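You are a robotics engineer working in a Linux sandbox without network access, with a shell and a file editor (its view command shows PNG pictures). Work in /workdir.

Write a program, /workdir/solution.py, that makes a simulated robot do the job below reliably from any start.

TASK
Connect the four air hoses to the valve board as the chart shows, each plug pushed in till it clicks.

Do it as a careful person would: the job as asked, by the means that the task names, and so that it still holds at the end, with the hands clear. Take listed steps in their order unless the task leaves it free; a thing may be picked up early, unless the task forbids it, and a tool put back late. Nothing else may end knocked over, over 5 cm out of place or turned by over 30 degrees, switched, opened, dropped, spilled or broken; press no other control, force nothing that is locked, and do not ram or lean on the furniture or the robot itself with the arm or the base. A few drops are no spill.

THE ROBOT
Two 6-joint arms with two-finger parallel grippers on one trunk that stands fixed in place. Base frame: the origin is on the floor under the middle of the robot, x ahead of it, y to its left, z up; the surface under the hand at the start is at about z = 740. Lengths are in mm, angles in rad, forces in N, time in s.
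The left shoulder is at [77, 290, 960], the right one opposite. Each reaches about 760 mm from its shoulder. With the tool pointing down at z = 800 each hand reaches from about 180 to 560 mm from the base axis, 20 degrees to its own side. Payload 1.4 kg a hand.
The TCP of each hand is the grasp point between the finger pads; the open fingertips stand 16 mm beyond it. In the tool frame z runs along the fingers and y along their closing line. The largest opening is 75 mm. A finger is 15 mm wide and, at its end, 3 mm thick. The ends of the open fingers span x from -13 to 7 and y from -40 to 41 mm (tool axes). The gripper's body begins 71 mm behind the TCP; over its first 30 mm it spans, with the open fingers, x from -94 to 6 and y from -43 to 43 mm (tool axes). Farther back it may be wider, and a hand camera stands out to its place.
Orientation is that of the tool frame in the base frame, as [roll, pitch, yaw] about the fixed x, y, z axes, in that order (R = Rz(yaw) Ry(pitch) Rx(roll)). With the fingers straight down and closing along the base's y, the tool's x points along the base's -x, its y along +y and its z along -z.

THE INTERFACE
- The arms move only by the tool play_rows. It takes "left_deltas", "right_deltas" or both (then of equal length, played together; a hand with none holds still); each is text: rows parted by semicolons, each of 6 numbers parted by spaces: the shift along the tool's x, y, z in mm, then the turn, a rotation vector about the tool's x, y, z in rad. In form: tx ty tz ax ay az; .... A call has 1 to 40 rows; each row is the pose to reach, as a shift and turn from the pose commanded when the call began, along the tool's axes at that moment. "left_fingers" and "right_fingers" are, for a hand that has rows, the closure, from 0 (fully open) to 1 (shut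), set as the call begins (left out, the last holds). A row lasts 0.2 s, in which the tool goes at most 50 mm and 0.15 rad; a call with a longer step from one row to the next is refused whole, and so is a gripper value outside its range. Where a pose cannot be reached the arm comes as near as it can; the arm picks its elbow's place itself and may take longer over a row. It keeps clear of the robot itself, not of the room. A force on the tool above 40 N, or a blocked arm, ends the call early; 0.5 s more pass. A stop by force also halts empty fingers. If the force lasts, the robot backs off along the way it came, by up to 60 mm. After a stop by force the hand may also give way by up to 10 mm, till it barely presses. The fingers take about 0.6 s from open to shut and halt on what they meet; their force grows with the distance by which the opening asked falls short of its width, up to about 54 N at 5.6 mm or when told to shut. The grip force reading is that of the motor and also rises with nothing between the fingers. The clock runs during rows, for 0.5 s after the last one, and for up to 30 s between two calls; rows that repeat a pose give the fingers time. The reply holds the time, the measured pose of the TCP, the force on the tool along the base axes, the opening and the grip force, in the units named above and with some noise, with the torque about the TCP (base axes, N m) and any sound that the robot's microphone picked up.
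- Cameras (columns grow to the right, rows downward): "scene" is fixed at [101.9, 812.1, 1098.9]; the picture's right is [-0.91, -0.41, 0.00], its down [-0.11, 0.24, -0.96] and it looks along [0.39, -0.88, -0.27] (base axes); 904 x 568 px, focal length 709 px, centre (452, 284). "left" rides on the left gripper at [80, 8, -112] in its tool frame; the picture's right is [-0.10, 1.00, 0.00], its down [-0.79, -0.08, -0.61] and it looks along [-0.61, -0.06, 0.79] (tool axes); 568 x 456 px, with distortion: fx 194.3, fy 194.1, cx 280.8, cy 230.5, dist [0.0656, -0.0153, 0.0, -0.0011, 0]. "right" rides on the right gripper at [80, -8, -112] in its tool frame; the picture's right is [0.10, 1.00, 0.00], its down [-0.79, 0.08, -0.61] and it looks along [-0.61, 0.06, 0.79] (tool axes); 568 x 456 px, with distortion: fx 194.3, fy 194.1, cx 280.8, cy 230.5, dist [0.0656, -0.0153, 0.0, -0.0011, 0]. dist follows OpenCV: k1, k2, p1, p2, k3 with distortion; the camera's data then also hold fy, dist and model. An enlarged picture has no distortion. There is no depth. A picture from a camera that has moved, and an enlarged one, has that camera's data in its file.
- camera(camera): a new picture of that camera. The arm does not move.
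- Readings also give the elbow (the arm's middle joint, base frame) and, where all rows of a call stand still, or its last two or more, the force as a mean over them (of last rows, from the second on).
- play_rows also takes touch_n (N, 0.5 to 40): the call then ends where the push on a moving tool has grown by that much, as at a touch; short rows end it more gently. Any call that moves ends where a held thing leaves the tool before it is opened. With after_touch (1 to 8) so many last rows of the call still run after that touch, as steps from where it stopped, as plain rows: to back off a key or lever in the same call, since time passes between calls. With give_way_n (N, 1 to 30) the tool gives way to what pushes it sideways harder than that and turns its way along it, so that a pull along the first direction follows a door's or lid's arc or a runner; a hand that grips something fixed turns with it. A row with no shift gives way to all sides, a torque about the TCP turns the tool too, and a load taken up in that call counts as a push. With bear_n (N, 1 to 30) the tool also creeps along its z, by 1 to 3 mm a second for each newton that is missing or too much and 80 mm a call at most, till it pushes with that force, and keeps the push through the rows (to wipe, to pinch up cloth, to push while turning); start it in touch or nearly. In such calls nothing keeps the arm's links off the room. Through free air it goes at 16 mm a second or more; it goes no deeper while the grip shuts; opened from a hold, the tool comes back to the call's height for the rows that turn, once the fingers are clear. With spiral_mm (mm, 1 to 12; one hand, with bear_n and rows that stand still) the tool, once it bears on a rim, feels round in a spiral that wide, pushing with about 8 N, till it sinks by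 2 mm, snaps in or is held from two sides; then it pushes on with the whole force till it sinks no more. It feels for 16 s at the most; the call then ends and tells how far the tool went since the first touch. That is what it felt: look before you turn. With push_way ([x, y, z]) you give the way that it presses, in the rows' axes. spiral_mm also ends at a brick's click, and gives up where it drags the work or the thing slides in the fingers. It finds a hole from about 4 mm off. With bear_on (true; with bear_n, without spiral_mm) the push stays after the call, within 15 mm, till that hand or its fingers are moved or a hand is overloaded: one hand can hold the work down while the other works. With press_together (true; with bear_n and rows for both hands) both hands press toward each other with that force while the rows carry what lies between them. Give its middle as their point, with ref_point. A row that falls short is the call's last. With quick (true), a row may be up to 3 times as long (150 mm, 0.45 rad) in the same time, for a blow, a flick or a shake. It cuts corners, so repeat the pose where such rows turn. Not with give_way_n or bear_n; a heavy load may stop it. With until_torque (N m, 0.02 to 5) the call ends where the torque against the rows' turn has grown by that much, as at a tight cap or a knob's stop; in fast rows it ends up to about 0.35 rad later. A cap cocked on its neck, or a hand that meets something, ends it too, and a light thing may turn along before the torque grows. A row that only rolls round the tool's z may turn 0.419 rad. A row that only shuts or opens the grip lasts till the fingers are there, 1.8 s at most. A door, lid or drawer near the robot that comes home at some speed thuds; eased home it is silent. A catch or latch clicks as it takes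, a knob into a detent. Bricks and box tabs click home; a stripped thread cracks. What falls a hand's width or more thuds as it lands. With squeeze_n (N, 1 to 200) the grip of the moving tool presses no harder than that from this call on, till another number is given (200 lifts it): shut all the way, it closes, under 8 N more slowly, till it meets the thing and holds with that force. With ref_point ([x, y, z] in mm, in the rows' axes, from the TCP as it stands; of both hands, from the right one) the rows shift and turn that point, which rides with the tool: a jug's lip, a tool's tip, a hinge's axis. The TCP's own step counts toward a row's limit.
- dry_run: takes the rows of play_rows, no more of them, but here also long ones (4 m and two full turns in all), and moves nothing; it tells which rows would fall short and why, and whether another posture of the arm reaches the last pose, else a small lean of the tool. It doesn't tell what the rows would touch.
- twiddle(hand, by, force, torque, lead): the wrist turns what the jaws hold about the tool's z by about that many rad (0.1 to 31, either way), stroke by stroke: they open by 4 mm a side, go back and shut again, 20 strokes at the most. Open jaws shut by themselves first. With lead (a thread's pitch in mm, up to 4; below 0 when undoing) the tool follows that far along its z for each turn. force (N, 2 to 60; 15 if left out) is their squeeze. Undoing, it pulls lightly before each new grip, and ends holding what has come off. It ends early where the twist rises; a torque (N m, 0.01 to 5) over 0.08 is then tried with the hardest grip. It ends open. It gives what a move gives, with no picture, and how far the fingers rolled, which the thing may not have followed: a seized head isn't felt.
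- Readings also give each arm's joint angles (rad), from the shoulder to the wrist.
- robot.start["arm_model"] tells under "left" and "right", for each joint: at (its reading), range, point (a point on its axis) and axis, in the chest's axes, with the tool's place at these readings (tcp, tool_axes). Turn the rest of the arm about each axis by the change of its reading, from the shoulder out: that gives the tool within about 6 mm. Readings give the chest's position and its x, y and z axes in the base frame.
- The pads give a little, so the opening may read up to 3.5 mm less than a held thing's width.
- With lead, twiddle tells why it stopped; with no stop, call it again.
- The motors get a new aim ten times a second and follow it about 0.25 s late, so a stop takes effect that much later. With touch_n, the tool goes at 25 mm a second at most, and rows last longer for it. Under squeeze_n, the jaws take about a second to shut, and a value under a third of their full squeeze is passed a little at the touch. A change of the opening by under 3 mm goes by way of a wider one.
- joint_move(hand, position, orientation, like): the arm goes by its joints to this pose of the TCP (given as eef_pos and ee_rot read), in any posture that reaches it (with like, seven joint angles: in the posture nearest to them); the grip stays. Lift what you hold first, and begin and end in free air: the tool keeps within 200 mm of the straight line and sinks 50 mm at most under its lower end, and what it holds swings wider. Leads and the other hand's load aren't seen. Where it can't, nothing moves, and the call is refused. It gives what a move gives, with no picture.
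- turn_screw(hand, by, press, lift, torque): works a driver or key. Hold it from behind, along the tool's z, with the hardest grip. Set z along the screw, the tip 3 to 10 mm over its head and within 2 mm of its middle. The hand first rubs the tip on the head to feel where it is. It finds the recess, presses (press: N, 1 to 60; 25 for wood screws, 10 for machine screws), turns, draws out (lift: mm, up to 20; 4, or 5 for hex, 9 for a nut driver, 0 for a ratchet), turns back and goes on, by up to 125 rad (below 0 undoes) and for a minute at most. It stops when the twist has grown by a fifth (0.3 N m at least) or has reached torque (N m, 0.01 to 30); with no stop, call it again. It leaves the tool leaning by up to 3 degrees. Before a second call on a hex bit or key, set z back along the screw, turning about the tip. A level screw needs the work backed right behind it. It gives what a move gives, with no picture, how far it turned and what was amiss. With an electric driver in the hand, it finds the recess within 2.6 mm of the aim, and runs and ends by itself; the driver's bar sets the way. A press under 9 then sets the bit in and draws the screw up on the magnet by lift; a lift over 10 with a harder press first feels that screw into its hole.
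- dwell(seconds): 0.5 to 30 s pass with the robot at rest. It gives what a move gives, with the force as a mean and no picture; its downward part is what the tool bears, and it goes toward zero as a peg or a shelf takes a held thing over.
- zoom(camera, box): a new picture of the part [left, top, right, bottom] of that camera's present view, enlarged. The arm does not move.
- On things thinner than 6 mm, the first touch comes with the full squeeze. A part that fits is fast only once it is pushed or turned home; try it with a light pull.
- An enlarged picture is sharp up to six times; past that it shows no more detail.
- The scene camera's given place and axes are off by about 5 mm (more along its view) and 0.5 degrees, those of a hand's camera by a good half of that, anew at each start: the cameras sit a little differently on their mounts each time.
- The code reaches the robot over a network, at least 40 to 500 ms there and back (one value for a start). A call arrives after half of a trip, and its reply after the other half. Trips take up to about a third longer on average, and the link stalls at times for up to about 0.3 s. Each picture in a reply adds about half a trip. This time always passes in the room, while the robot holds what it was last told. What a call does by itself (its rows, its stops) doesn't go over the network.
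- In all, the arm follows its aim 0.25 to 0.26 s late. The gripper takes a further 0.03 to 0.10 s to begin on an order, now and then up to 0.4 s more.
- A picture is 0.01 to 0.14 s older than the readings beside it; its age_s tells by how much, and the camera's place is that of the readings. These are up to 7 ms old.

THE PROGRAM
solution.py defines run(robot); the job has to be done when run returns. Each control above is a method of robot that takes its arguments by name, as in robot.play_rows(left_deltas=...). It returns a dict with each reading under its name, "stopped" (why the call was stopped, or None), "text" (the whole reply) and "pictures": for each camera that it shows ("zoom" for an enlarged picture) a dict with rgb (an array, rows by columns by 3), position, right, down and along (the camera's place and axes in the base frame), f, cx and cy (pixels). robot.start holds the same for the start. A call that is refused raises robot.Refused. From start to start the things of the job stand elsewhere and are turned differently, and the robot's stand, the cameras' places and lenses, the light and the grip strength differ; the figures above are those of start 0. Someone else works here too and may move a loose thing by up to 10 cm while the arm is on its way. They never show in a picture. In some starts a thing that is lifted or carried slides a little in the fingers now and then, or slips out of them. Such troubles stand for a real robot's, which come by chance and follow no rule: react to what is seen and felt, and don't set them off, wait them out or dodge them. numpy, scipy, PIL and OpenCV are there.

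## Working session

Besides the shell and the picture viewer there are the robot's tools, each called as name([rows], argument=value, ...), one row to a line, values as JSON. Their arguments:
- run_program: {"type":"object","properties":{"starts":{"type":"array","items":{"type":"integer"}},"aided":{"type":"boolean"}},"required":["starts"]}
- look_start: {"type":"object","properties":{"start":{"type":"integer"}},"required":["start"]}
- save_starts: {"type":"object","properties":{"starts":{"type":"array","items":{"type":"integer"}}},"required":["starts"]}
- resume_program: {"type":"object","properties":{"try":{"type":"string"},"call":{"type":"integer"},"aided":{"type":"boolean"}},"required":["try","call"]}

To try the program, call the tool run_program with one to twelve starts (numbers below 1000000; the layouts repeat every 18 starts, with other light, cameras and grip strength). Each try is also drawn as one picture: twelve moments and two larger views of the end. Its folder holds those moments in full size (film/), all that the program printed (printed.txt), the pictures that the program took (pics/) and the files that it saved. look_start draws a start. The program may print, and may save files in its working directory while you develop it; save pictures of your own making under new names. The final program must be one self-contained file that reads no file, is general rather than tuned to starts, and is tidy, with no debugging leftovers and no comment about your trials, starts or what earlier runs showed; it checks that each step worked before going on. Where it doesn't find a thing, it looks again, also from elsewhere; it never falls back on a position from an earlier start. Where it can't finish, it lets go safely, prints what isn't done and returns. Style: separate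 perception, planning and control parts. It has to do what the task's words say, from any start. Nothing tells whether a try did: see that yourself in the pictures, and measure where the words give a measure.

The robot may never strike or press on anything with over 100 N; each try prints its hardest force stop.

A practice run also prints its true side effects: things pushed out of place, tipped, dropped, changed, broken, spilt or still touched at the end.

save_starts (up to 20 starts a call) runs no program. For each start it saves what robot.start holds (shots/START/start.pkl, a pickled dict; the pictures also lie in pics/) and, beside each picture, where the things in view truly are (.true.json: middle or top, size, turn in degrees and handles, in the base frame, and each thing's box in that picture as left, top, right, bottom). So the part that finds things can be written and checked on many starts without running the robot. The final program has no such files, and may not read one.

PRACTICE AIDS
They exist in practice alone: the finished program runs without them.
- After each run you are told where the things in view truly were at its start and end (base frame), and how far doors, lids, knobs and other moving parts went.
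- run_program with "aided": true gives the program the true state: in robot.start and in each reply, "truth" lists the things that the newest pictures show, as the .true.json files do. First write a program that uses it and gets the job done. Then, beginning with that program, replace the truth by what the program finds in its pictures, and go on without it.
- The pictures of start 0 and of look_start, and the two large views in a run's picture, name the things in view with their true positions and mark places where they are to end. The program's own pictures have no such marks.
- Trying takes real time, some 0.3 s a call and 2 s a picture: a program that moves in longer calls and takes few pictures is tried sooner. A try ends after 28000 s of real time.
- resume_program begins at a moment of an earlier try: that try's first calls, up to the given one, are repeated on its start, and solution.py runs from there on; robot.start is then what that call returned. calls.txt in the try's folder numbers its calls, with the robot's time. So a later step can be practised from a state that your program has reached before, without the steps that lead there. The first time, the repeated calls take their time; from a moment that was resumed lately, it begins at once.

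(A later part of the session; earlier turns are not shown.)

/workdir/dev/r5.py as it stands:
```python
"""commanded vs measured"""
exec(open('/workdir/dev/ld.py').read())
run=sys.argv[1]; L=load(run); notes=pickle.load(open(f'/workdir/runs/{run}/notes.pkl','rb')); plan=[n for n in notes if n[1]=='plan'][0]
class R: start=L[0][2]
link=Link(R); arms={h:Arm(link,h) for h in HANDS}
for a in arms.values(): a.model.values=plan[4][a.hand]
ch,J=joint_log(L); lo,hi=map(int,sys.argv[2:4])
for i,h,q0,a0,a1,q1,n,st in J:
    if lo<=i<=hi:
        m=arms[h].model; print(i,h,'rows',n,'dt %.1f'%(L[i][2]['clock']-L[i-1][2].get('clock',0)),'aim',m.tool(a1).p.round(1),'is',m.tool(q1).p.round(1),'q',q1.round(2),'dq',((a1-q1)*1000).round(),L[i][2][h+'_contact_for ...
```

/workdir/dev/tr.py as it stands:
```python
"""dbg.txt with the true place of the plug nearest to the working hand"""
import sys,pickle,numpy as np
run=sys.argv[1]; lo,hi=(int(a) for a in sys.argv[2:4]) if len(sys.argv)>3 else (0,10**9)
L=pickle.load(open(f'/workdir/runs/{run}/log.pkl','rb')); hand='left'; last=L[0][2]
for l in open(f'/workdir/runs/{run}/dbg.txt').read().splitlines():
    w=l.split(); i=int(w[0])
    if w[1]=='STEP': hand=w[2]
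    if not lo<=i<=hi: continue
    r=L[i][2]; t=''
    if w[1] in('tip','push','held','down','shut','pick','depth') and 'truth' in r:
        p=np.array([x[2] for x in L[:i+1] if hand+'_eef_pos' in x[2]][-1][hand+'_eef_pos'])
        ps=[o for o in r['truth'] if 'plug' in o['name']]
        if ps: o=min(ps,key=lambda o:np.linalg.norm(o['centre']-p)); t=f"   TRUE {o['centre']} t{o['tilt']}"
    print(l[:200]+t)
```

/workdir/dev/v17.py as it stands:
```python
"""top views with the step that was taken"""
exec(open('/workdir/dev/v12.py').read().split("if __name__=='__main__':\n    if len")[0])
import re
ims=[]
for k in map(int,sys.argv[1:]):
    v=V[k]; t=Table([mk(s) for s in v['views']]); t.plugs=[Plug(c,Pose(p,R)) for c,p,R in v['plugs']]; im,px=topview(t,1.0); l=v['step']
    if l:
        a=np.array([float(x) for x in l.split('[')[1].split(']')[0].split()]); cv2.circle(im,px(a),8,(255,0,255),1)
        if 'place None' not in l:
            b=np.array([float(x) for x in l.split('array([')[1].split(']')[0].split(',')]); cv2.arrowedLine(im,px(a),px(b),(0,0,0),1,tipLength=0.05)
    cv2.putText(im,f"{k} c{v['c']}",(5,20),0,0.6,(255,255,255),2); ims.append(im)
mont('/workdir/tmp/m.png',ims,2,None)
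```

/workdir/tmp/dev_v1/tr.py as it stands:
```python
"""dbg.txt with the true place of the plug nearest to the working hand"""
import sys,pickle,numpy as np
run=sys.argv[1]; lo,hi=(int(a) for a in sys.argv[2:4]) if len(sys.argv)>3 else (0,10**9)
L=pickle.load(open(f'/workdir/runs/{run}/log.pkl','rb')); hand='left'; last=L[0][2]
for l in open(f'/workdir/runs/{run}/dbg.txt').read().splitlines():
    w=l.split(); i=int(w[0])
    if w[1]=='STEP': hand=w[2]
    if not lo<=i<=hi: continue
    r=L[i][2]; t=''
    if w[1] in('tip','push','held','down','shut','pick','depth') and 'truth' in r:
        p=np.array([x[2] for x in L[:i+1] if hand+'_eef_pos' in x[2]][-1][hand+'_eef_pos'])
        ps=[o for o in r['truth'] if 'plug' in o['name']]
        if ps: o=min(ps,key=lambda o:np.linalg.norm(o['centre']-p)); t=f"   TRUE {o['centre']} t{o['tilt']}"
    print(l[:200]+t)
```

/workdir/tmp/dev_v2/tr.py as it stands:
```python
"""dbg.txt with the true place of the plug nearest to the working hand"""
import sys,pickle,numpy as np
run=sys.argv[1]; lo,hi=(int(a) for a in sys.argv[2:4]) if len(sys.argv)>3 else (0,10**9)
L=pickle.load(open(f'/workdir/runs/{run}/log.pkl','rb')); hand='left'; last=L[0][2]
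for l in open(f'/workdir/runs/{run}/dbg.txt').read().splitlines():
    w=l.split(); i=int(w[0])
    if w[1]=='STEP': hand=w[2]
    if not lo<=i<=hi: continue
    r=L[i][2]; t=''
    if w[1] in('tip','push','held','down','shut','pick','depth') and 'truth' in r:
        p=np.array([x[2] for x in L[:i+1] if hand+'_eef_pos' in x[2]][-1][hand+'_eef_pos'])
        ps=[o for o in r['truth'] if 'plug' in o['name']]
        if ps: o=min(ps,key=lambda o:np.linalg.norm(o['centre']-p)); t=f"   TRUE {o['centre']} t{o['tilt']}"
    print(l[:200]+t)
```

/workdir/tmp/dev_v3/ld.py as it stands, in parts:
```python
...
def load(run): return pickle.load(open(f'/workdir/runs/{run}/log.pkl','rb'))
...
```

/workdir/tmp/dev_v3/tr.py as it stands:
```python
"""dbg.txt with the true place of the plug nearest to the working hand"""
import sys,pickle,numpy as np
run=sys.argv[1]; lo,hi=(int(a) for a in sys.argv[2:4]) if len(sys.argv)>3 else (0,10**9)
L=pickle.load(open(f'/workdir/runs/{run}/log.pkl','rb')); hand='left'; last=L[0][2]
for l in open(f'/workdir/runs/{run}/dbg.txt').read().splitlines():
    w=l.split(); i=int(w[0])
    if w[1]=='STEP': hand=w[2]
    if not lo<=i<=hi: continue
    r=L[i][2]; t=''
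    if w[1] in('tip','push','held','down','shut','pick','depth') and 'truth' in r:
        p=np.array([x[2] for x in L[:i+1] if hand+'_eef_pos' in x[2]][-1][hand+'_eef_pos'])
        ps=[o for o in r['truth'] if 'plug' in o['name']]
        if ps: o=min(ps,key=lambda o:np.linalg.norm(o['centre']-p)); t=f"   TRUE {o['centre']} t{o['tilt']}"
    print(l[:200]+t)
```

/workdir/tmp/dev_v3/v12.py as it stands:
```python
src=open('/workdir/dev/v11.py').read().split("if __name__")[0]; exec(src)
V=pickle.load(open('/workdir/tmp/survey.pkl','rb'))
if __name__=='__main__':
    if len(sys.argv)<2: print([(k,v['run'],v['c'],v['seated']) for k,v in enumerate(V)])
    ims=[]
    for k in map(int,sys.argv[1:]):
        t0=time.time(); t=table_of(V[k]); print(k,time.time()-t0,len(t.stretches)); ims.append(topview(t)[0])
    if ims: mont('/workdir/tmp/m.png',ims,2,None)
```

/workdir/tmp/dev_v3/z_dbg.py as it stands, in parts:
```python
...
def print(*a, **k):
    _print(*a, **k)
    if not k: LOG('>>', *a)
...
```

View /workdir/tmp/m.png

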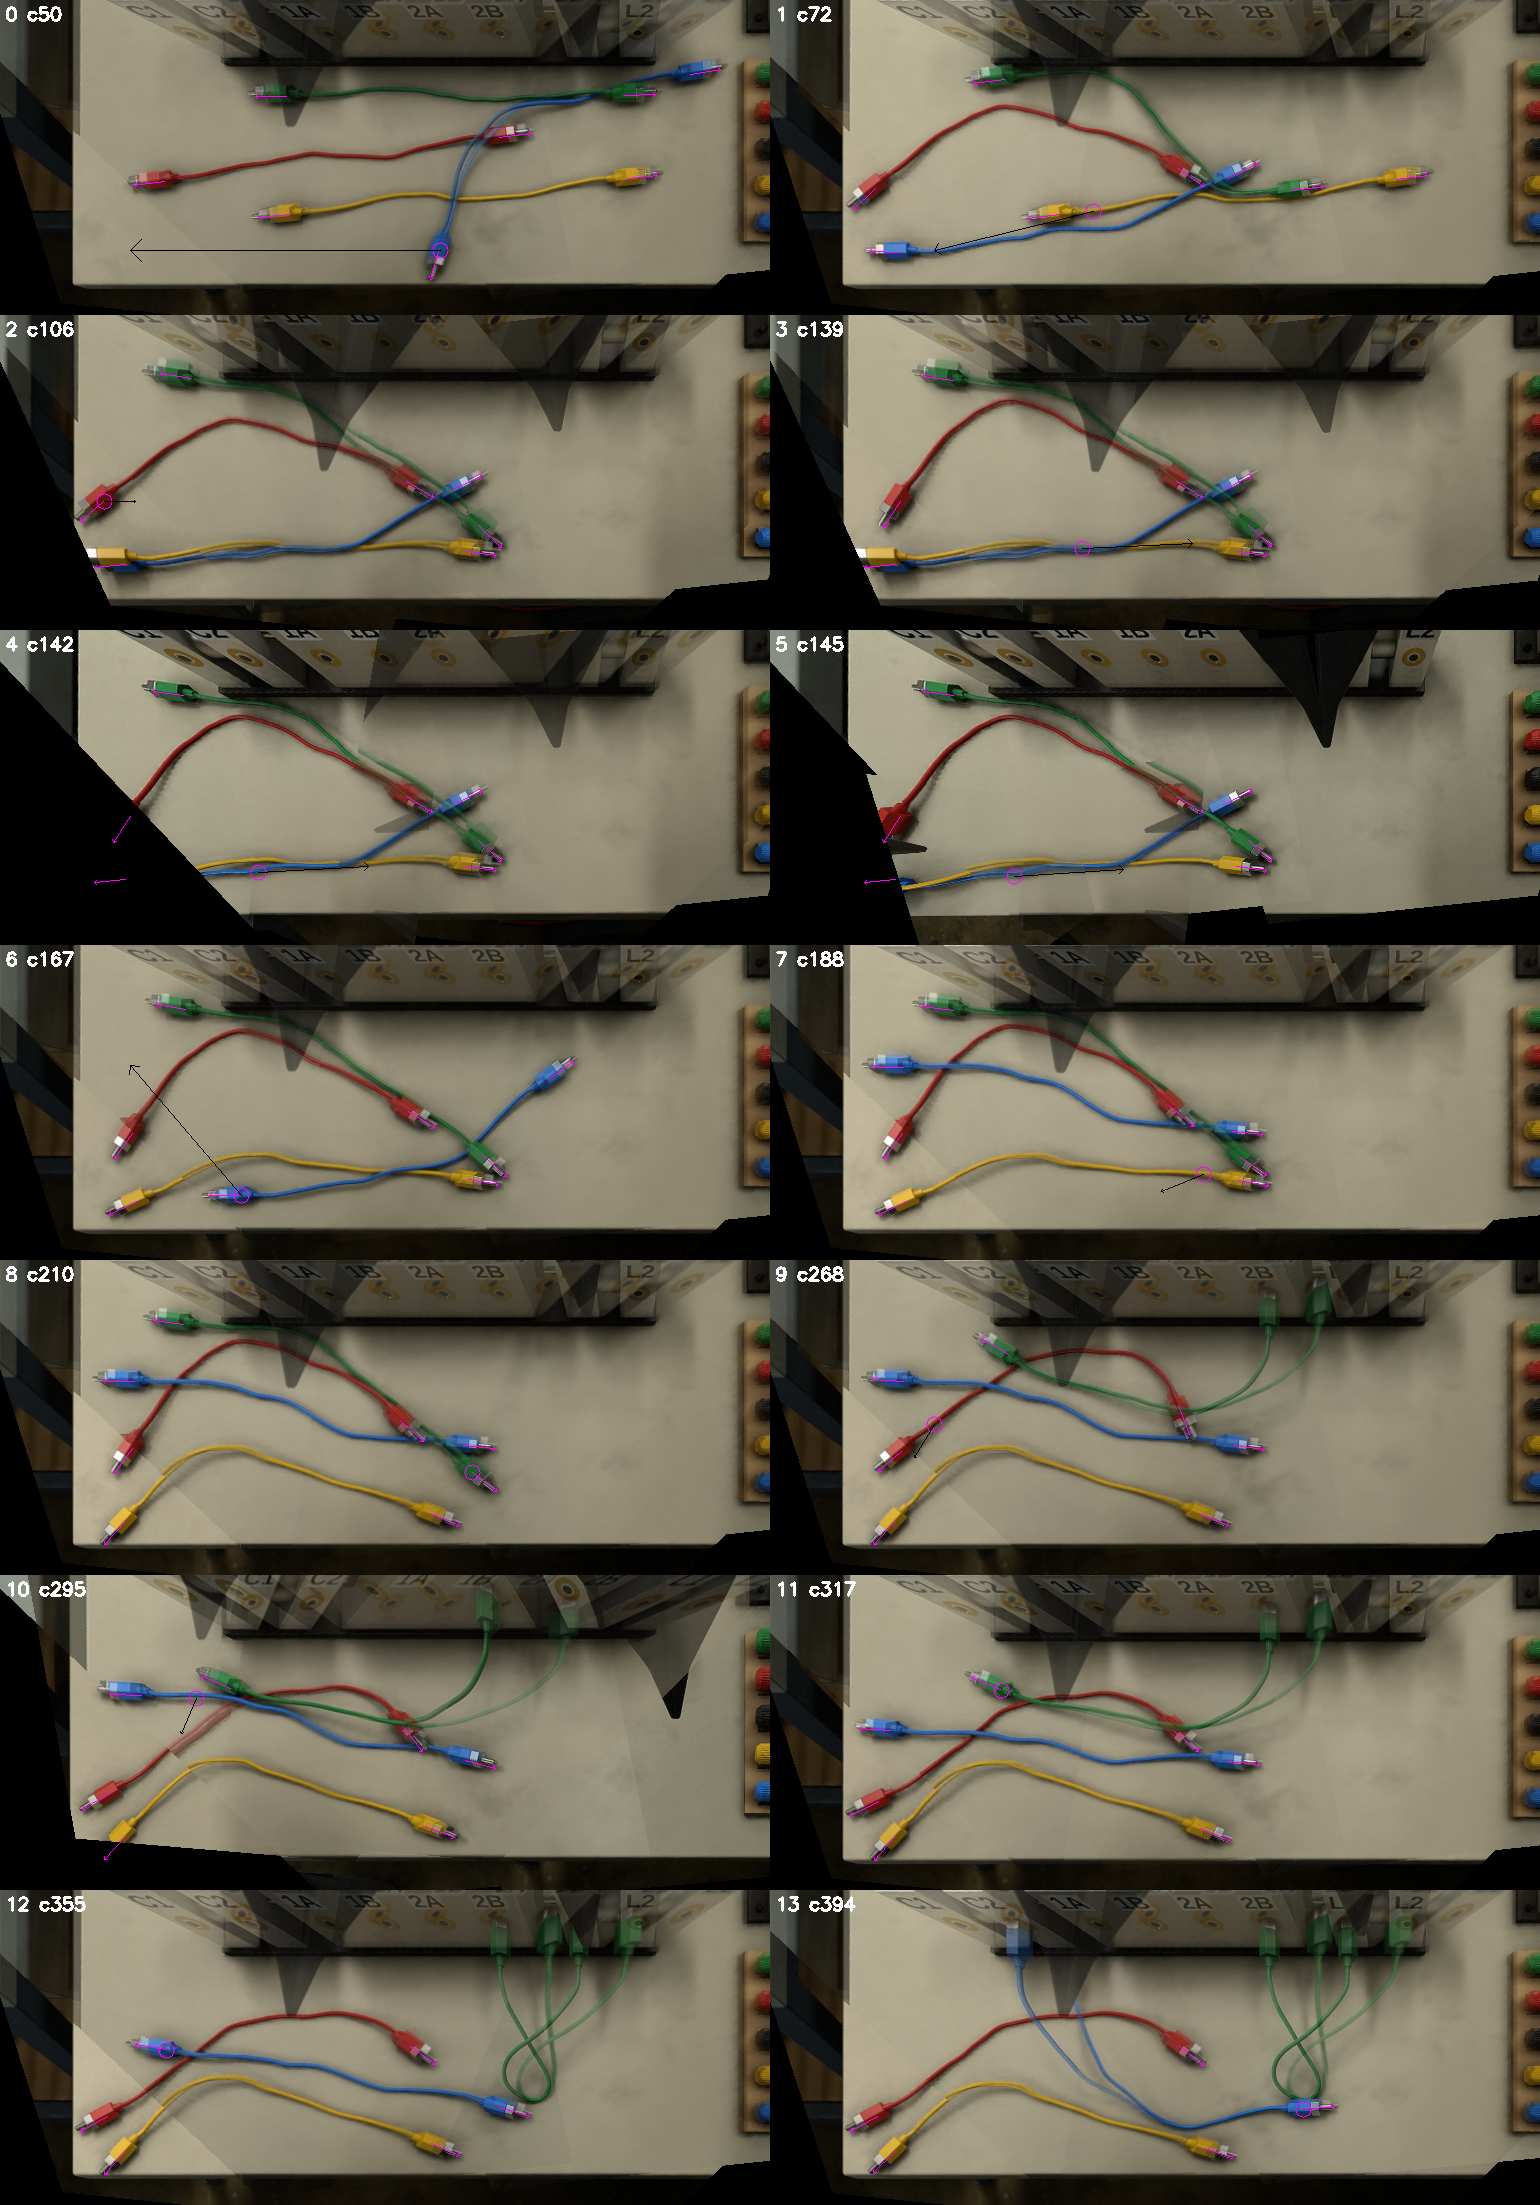

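```bash
cd /workdir/dev; python3 v17.py 26 27 28 29 30 31 32 33 34 37; python3 tr.py 025_start60 355 394 | cut -c1-220;  python3 tr.py 025_start60 455 530 | cut -c1-260
```

```text
355 PLUGS r(-96,29,-127;1.8) r(-166,333,119;0.6) y(-194,9,-111;1.5) y(-202,314,137;0.5) b(-157,-60,-107;1.7) b(-100,274,81;1.0) cpu 126 real 1000
355 STEP left blue [-100.  274.    7.] Plug port C2 place None grip [38. -8. -8.] gap 29 cost 9.8
358   approach [-99.4 277.5   9.2] h 82 q 0.72 grip [ 38.   0. -16.] gap 32 cost 0.9 was 1.8
360   pick [-98.9 278.7   8. ] [-1.5 -0.2] h 81 q 0.81   TRUE [377.0, 287.0, 747.0] t90
363   down [-3.9  1.5 -0.4] [ 0.6  1.  -0.5] F [-2.6, -0.5, 8.9] gap 31.9 0.1   TRUE [377.0, 287.0, 747.0] t90
364   shut [ 1.7  1.  -0.7] [ 0.5 -0.2 -0.6] F [-1.9, -1.6, 6.7] gap 15.4 55.0   TRUE [383.0, 287.0, 748.0] t89
372   held [-0.  -0.5 10.4] change [ 1.3 -0.5  0.8] [10.2  1.7 -0.1] q 0.72   TRUE [443.0, 144.0, 786.0] t89
372   mouth [0.  0.6 0.5]
376     tip steady [-5.4  2.8  4.2] F [-1.8, 0.2, 0.4]   TRUE [451.0, 146.0, 789.0] t90
377     tip touch [2.1 1.4 1.2] F [-6.4, 2.0, -0.2]   TRUE [457.0, 144.0, 786.0] t90
377   room 6.0374078494957 [2.1 0.6 0.5]
378     tip rub 1.7 -1.6 [4.8 2.  0.5] F [-8.6, -1.8, 8.6]   TRUE [461.0, 144.0, 785.0] t92
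379     tip shove 13.0 [5.7 1.2 0.9] F [-7.5, 1.0, 1.8]   TRUE [462.0, 144.0, 786.0] t91
380   TEXT heard: snap
380     tip shove 24.0 [9.8 1.2 1. ] F [-8.7, 1.6, 0.8]   TRUE [467.0, 144.0, 786.0] t90
381   TEXT stopped in row 9 (left hand): the arm was blocked; the commanded pose is now the measured one
381     tip shove 28.0 [9.9 1.3 1.7] F [-0.8, -0.7, 0.7]   TRUE [467.0, 144.0, 786.0] t90
383   TEXT stopped in row 9 (left hand): the arm was blocked; the commanded pose is now the measured one
383     tip shove 32.0 [10.1  1.4  2. ] F [-0.3, -0.8, -1.6]   TRUE [467.0, 144.0, 786.0] t90
383 >> The blue hose has clicked into C2.
394 PLUGS r(-96,31,-128;1.8) r(-166,333,119;0.5) y(-198,6,-107;1.5) y(-201,315,134;0.5) b(-159,-93,-88;1.8) cpu 134 real 1139
394 STEP left blue [-159.  -93.    7.] Plug port 1A place None grip [38.  0.  8.] gap 29 cost 3.3
455     tip rub 1.7 -1.6 [ 4.1  2.8 -0.6] F [-6.9, -0.6, 6.6]   TRUE [461.0, 25.0, 785.0] t92
456     tip shove 13.0 [ 5.3  1.9 -0. ] F [-8.2, 2.9, 1.8]   TRUE [462.0, 25.0, 785.0] t92
457   TEXT heard: snap
457     tip shove 24.0 [ 9.4  1.9 -0. ] F [-7.8, 4.2, 0.7]   TRUE [466.0, 25.0, 786.0] t91
458     tip shove 28.0 [ 9.6  2.1 -0.2] F [-9.3, 3.7, 1.5]   TRUE [466.0, 25.0, 786.0] t91
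458 >> The red hose has clicked into 1B.
468 PLUGS r(-164,291,95;0.3) y(-198,4,-111;1.5) y(-201,317,130;0.5) cpu 146 real 1386
468 STEP left red [-164.  291.    7.] Plug port C1 place None grip [38.  8.  0.] gap 26 cost 5.6
471   approach [-162.2  293.1    7.2] h 93 q 0.62 grip [38.  0.  0.] gap 26 cost 25.0 was 5.6
471 PLUGS r(-162,293,93;0.6) y(-198,4,-111;1.5) y(-201,317,130;0.5) cpu 151 real 1399
471 STEP left yellow [-198.    4.    7.] Plug port 2A place None grip [38.  0.  0.] gap 26 cost 16.5
472 >> Setback: the way to the yellow hose is barred.
482 PLUGS r(-163,291,95;0.3) y(-197,4,-111;1.4) y(-201,317,129;0.5) cpu 153 real 1424
482 STEP left red [-163.  291.    7.] Plug port C1 place None grip [38.  8.  0.] gap 26 cost 5.6
485   approach [-161.8  293.5    7.4] h 93 q 0.63 grip [38.  8.  0.] gap 26 cost 24.6 was 5.6
485 PLUGS r(-162,293,93;0.6) y(-197,4,-111;1.4) y(-201,317,129;0.5) cpu 160 real 1441
485 STEP right red [-153.  222.    3.] Stretch port False place (array([-132.,  212.,    3.]), np.float64(-102.0)) grip [ 28.  -9. 180.] gap 15 cost 15.9
488   approach [-156.2  221.3    2.8] h -75 q 0.00 grip [ 28.  -9. 180.] gap 10 cost 2.2 was 2.9
490   pick [-155.4  221.6    2.8] [0. 0.] h -74 q 0.00   TRUE [311.0, 302.0, 747.0] t90
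494   down [ 6.  15.8  5.1] [ 2.5 -0.6 -0.1] F [-0.2, -0.8, 1.4] gap 10.4 0.1   TRUE [311.0, 302.0, 747.0] t90
495   shut [ 5.7 15.6  4.3] [ 2.5 -0.6 -0.2] F [-1.0, -2.3, 1.8] gap 1.7 55.0   TRUE [312.0, 302.0, 747.0] t90
497 >> The red hose has been moved to make the job easier.
498   TEXT right hand out of reach, approached as far as the arm can: row 1 (row 1: the arm is stretched; short by 25.0 mm and 0.035 rad)
501   TEXT left hand out of reach, approached as far as the arm can: row 3 (row 3: the arm would meet the other arm; short by 24.0 mm and 0.0 rad)
503   TEXT left hand out of reach, approached as far as the arm can: row 1 (row 1: the arm would meet the other arm; short by 5.0 mm and 0.0 rad)
507 PLUGS r(-161,291,95;1.1) y(-193,20,-110;0.9) y(-127,337,109;0.5) cpu 163 real 1505
507 STEP left yellow [-127.  337.    7.] Plug port False place (array([-127.,  305.,    7.]), np.float64(109.0)) grip [15.  0.  0.] gap 26 cost -10.4
507 REFUSED joint_move it found no way there; nothing moved
508   TEXT left hand out of reach, approached as far as the arm can: row 1 (row 1: the arm would meet the other arm; short by 8.0 mm and 0.07 rad) | the right forearm leant on something, up to 9 N
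510   TEXT left hand out of reach, approached as far as the arm can: row 14 (row 14: the arm would meet the other arm; short by 11.0 mm and 0.14 rad)
510 >> Setback: the way to the yellow hose is barred.
514   TEXT left hand out of reach, approached as far as the arm can: row 1 (row 1: the arm would meet the other arm; short by 6.0 mm and 0.0 rad)
517   TEXT left hand out of reach, approached as far as the arm can: row 3 (row 3: the arm would meet the other arm; short by 33.0 mm and 0.0 rad)
519   TEXT left hand out of reach, approached as far as the arm can: row 2 (row 2: the arm would meet the other arm; short by 33.0 mm and 0.0 rad)
523 PLUGS r(-160,291,94;0.7) y(-192,20,-110;0.9) y(-127,337,109;0.5) cpu 166 real 1531
523 STEP left yellow [-127.  337.    7.] Plug port False place (array([-127.,  305.,    7.]), np.float64(109.0)) grip [15. 10.  0.] gap 26 cost -8.8
523 REFUSED joint_move it found no way there; nothing moved
524   TEXT left hand out of reach, approached as far as the arm can: row 1 (row 1: the arm would meet the other arm; short by 7.0 mm and 0.052 rad)
526   TEXT left hand out of reach, approached as far as the arm can: row 12 (row 12: the arm would meet the other arm; short by 6.0 mm and 0.07 rad)
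526 >> Setback: the way to the yellow hose is barred.
530   TEXT left hand out of reach, approached as far as the arm can: row 1 (row 1: the arm would meet the other arm; short by 23.0 mm and 0.035 rad)
530 REFUSED joint_move it found no way there; nothing moved
```

View /workdir/tmp/m.png

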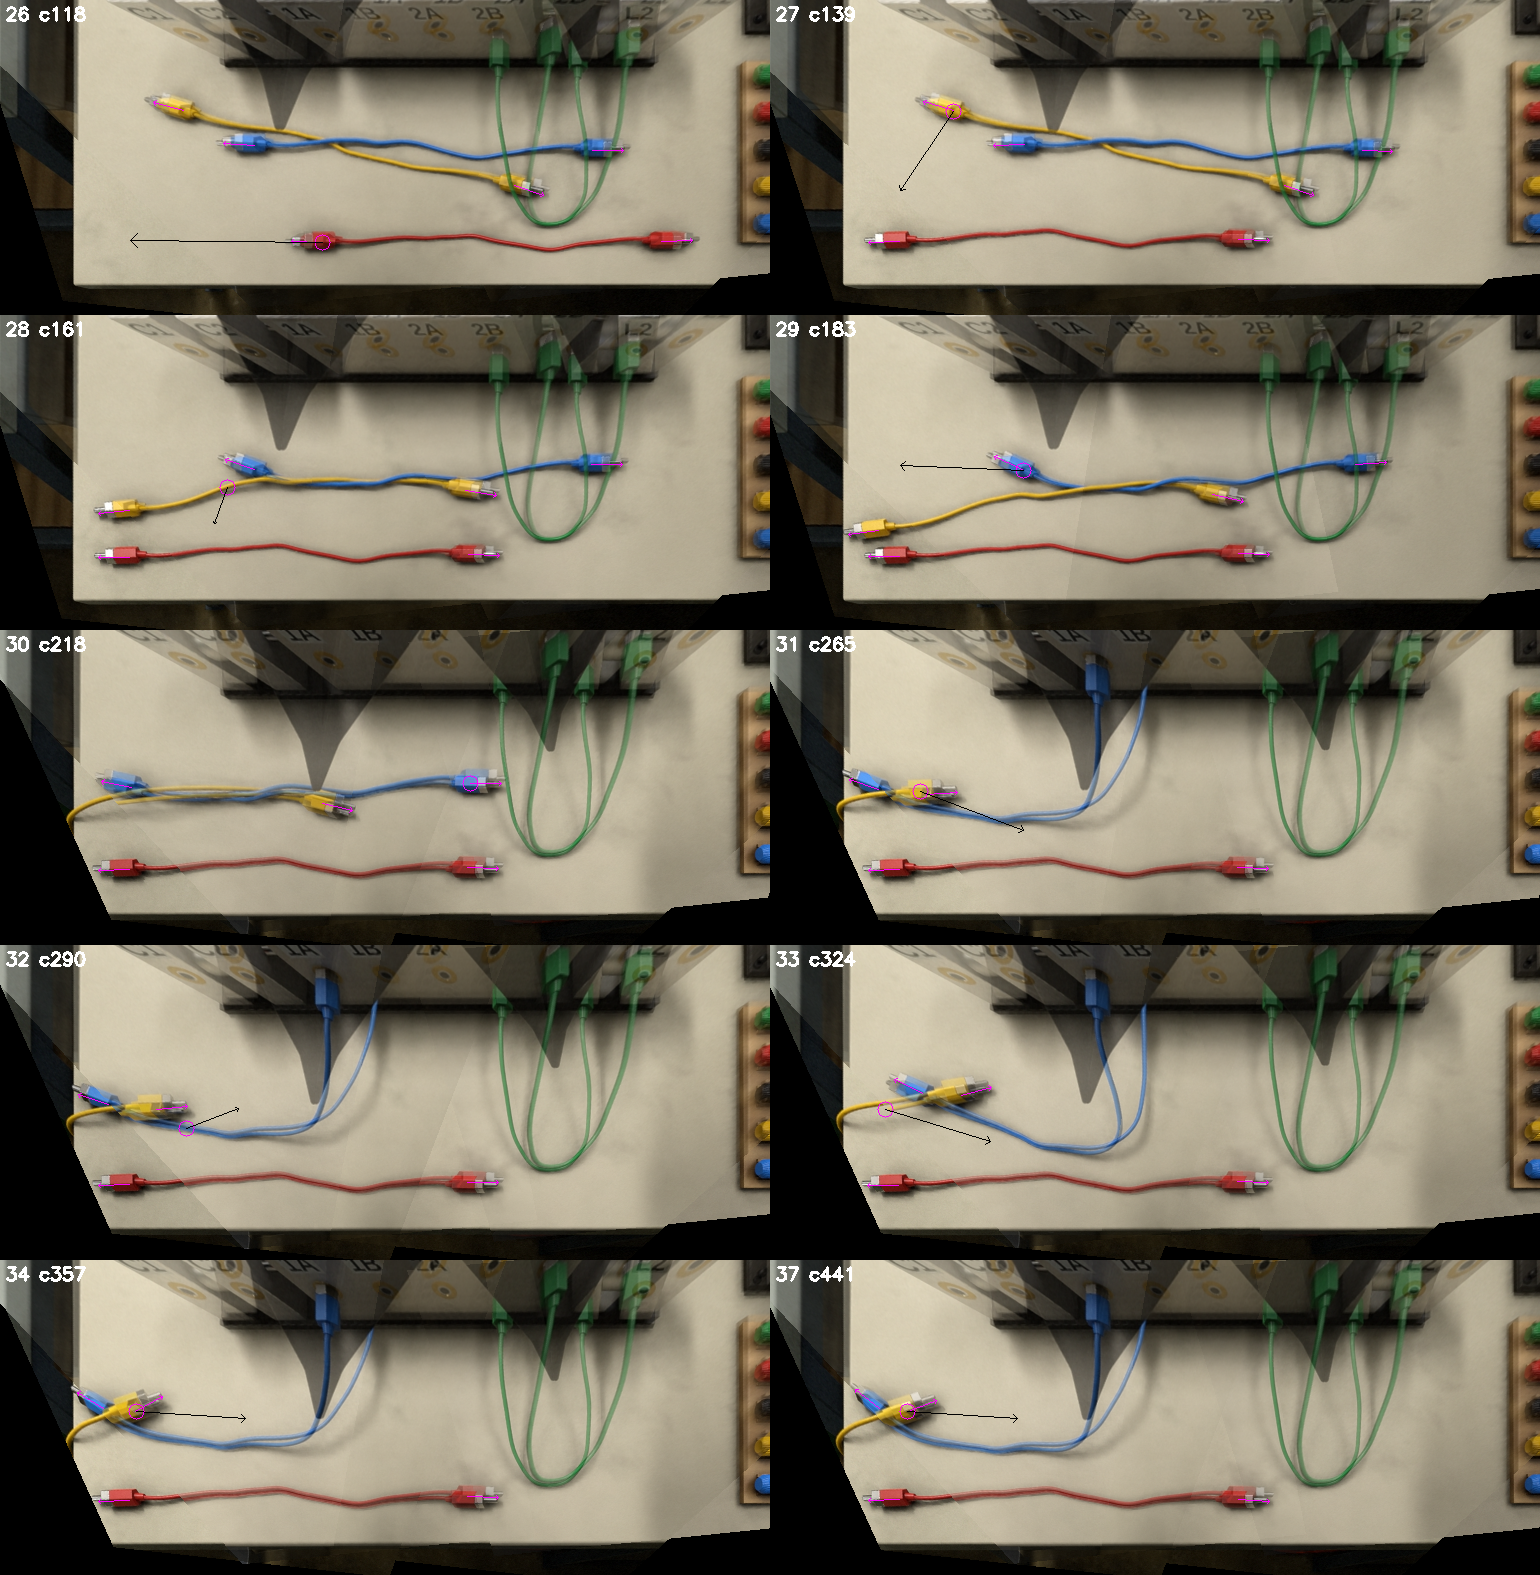

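```bash
cd /workdir/dev; python3 r5.py 025_start60 485 503 | cut -c1-230; python3 r5.py 025_start57 369 378| cut -c1-230;  python3 r5.py 025_start57 436 442| cut -c1-230; python3 tr.py 025_start57 368 385 | cut -c1-200; python3 tr.py 025_start57 433 443 | cut -c1-200; python3 - <<'E'
import pickle
L=pickle.load(open('/workdir/runs/025_start60/log.pkl','rb')); print(L[0][2]['arm_model']['right']['range'])
E
```

```text
486 left rows 18 dt 1160.5 aim [-198.4  391.   241.4] is [-200.3  390.5  240.3] q [-0.31  0.03  1.8   1.34  1.61 -0.33] dq [ -3.  13. -17.  11.  -8. -10.] [-2.9, -1.5, -1.5] None
487 right rows 21 dt 5.1 aim [-171.9  213.9   69.2] is [-146.6  214.    81.7] q [ 1.08  1.07  0.85  0.75  1.36 -0.7 ] dq [ 36. -31. 105. -55. -13.   1.] [-0.4, -1.5, 1.9] None
489 right rows 5 dt 1168.0 aim [-169.1  213.5   25.4] is [-144.1  216.2   37.7] q [ 1.07  1.15  0.89  0.65  1.35 -0.75] dq [ 30. -34. 113. -60. -21.  -0.] [-0.6, 0.0, 1.4] None
491 right rows 10 dt 1171.4 aim [-158.5  217.7   38.5] is [-137.7  216.7   38.5] q [ 1.06  1.15  0.88  0.64  1.35 -0.76] dq [ 29. -51. 102. -53. -10.  11.] [-2.3, -2.6, 1.1] None
492 right rows 10 dt 2.9 aim [-171.   231.3   49.4] is [-147.3  225.1   37.4] q [ 1.08  1.14  0.92  0.59  1.34 -0.76] dq [ 37. -67.  90. -47.  -9.  19.] [-0.5, -1.1, -0.4] None
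493 right rows 10 dt 2.8 aim [-173.5  231.9   49.2] is [-150.9  226.8   39.3] q [ 1.09  1.13  0.92  0.59  1.34 -0.75] dq [ 34. -62.  87. -45.  -9.  24.] [0.1, 0.1, -0.6] None
494 right rows 9 dt 2.6 aim [-180.1  228.1    6.5] is [-150.7  233.    23.3] q [ 1.09  1.18  0.9   0.55  1.33 -0.74] dq [ 36. -29. 117. -62. -13.  27.] [-0.2, -0.8, 1.4] None
495 right rows 6 dt 2.3 aim [-180.1  228.1    6.5] is [-151.   232.8   22.5] q [ 1.09  1.18  0.9   0.55  1.33 -0.74] dq [ 36. -28. 114. -59. -14.  25.] [-1.0, -2.3, 1.8] None
496 right rows 8 dt 2.4 aim [-178.7  233.2   82.3] is [-155.8  229.5   57.8] q [ 1.1   1.1   0.91  0.63  1.33 -0.73] dq [ 39. -97.  98. -32.  11.  26.] [4.3, 4.6, -2.1] None
497 right rows 10 dt 2.9 aim [-142.2  228.9   49.3] is [-121.   233.2   59.1] q [ 1.04  1.39  0.31  0.93  1.4  -0.29] dq [  28. -111.  253. -109.   10.   29.] [-1.5, -2.9, 1.8] None
498 right rows 1 dt 1.1 aim [-121.1  233.2   59.1] is [-120.9  233.3   59.1] q [ 1.04  1.41  0.28  0.95  1.4  -0.29] dq [ -0. -15.  31. -16.  -1.  -2.] [-1.9, -2.7, 1.1] None
500 right rows 6 dt 2.0 aim [-120.9  233.3   59.1] is [-120.5  236.8   68.3] q [ 1.04  1.41  0.24  0.96  1.4  -0.29] dq [ -1.  -3.  37. -16.   3.   2.] [0.1, -0.8, 1.1] None
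501 left rows 9 dt 1.6 aim [-190.3  165.3  241. ] is [-194.1  319.4  241.9] q [-0.05 -0.01  1.83  1.34  1.6  -0.09] dq [ 517.  152. -159.   23.  -12.  538.] [3.0, 0.8, 1.1] None
503 left rows 7 dt 1.0 aim [-189.5  166.8  240.8] is [-193.6  295.1  241.7] q [ 0.04 -0.    1.83  1.34  1.61 -0.02] dq [ 423.  148. -156.   21.   -3.  463.] [-2.6, 1.5, -1.4] None
369 right rows 9 dt 844.2 aim [-207.8 -391.7  241.8] is [-199.2 -391.3  239.7] q [-0.34 -0.02  1.84  1.28  1.59 -0.39] dq [ -6. -25.  17.  14.   9. -15.] [4.3, -0.9, 0.8] None
370 left rows 19 dt 5.0 aim [-184.3  -21.7   77.9] is [-180.   -18.6   81.9] q [ 0.83  0.36  2.14  0.1   1.15 -0.62] dq [  8.  12.   6. -17. -15. -10.] [0.0, -0.4, 1.8] None
372 left rows 4 dt 852.2 aim [-183.9  -19.5   33.8] is [-181.6  -19.9   40.3] q [ 0.84  0.48  2.19 -0.08  1.16 -0.6 ] dq [  8.  16.   8. -23.  12.  13.] [1.7, 0.1, 2.0] None
374 left rows 10 dt 856.2 aim [-177.2  -23.6   36.7] is [-179.6  -20.3   38.2] q [ 0.84  0.49  2.2  -0.1   1.16 -0.61] dq [  0.  13.  -9. -12.  -3.  -4.] [0.2, -0.4, 0.9] None
375 left rows 10 dt 2.8 aim [-176.4  -25.4   33.7] is [-179.3  -21.4   33.3] q [ 0.84  0.5   2.2  -0.12  1.16 -0.61] dq [ -1.   9. -12.  -8.  -5.  -2.] [-1.5, 0.4, 1.1] None
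376 left rows 7 dt 2.1 aim [-182.6  -20.3    3.2] is [-179.7  -20.4   17.3] q [ 0.83  0.56  2.2  -0.16  1.15 -0.61] dq [ -1.  47.   8. -53. -14.   7.] [-2.0, 4.1, 11.5] None
377 left rows 6 dt 1.1 aim [-182.6  -20.3    3.2] is [-178.9  -21.6   18.4] q [ 0.83  0.55  2.2  -0.17  1.15 -0.61] dq [ -1.  48.   8. -48. -12.   6.] [-0.1, 0.7, 2.2] STOP
437 left rows 5 dt 1000.6 aim [-199.8  272.5   46.8] is [-200.5  273.    46.2] q [0.41 0.15 2.59 0.5  2.16 1.97] dq [-11. -18.  12. -20. -14. -17.] [1.5, -2.4, -1.9] None
439 left rows 10 dt 1004.5 aim [-196.6  273.1   38.9] is [-196.4  272.3   40.6] q [0.4  0.17 2.59 0.46 2.16 1.96] dq [ -4.   3.   7. -15.  -1.  -7.] [0.7, -0.9, 1.4] None
440 left rows 10 dt 2.7 aim [-198.4  274.4   36.5] is [-198.5  274.1   37. ] q [0.4  0.18 2.6  0.44 2.16 1.95] dq [-4. -0.  2. -6. -3. -3.] [0.1, -2.0, 0.4] None
441 left rows 8 dt 2.4 aim [-202.9  276.5   10.7] is [-200.9  276.1   20.2] q [0.4  0.26 2.62 0.35 2.16 1.94] dq [-12.  39.  10. -49. -16. -11.] [-2.5, -2.2, 14.8] None
442 left rows 6 dt 1.0 aim [-202.9  276.5   10.7] is [-203.2  276.    20.3] q [0.4  0.26 2.61 0.37 2.16 1.93] dq [-14.  37.  14. -65. -14.  -5.] [0.6, -1.0, 0.3] STOP
368 PLUGS r(-178,-29,-89;1.1) r(-199,308,95;0.6) cpu 98 real 971
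368 STEP left red [-178.  -29.    7.] Plug port 1B place None grip [38.  0.  0.] gap 26 cost 0.0
371   approach [-178.8  -30.     7.7] h -88 q 0.64 grip [38.  0.  0.] gap 26 cost 0.0 was 0.0
373   pick [-178.4  -29.1    7.2] [ 0.9 -0.5] h -88 q 0.72   TRUE [299.0, -39.0, 747.0] t90
376   down [-1.1  1.9  0.4] [0.4 0.6 0.2] F [-2.0, 4.1, 11.5] gap 25.7 0.2   TRUE [299.0, -39.0, 747.0] t90
377   TEXT stopped in row 1 (left hand): the force on the tool passed its limit at 40 N (the readings are from after the stop); the commanded pose is now the measured one
377   shut [-0.3  0.7  1.5] [0.1 0.5 0.2] F [-0.1, 0.7, 2.2] gap 15.3 55.9   TRUE [298.0, -40.0, 747.0] t90
433 PLUGS r(-195,276,103;0.6) cpu 110 real 1157
433 STEP left red [-195.  276.    7.] Plug port C1 place None grip [ 38.   0. -16.] gap 32 cost 0.9
436   approach [-193.7  277.8    8.3] h 103 q 0.73 grip [ 33.  -8. -16.] gap 32 cost 1.4 was 0.9
438   pick [-193.8  278.8    7.9] [-1.1 -0.4] h 103 q 0.77   TRUE [279.0, 288.0, 747.0] t90
441   down [-5.   2.5  0.1] [ 0.4  0.8 -0.1] F [-2.5, -2.2, 14.8] gap 32.5 0.0   TRUE [279.0, 288.0, 747.0] t90
442   TEXT stopped in row 1 (left hand): the force on the tool passed its limit at 40 N (the readings are from after the stop); the commanded pose is now the measured one
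442   shut [-7.3  2.5  0.1] [ 0.6  1.7 -0.6] F [0.6, -1.0, 0.3] gap 23.4 0.0   TRUE [272.0, 287.0, 747.0] t90
442 >> Setback: the fingers have no proper hold on the red hose.
[[-2.58309, 3.01942], [-1.53589, 2.05949], [0.0, 0.0], [0.03491, 3.05433], [-1.53589, 1.53589], [0.03491, 3.10669], [-2.05949, 2.05949]]
```

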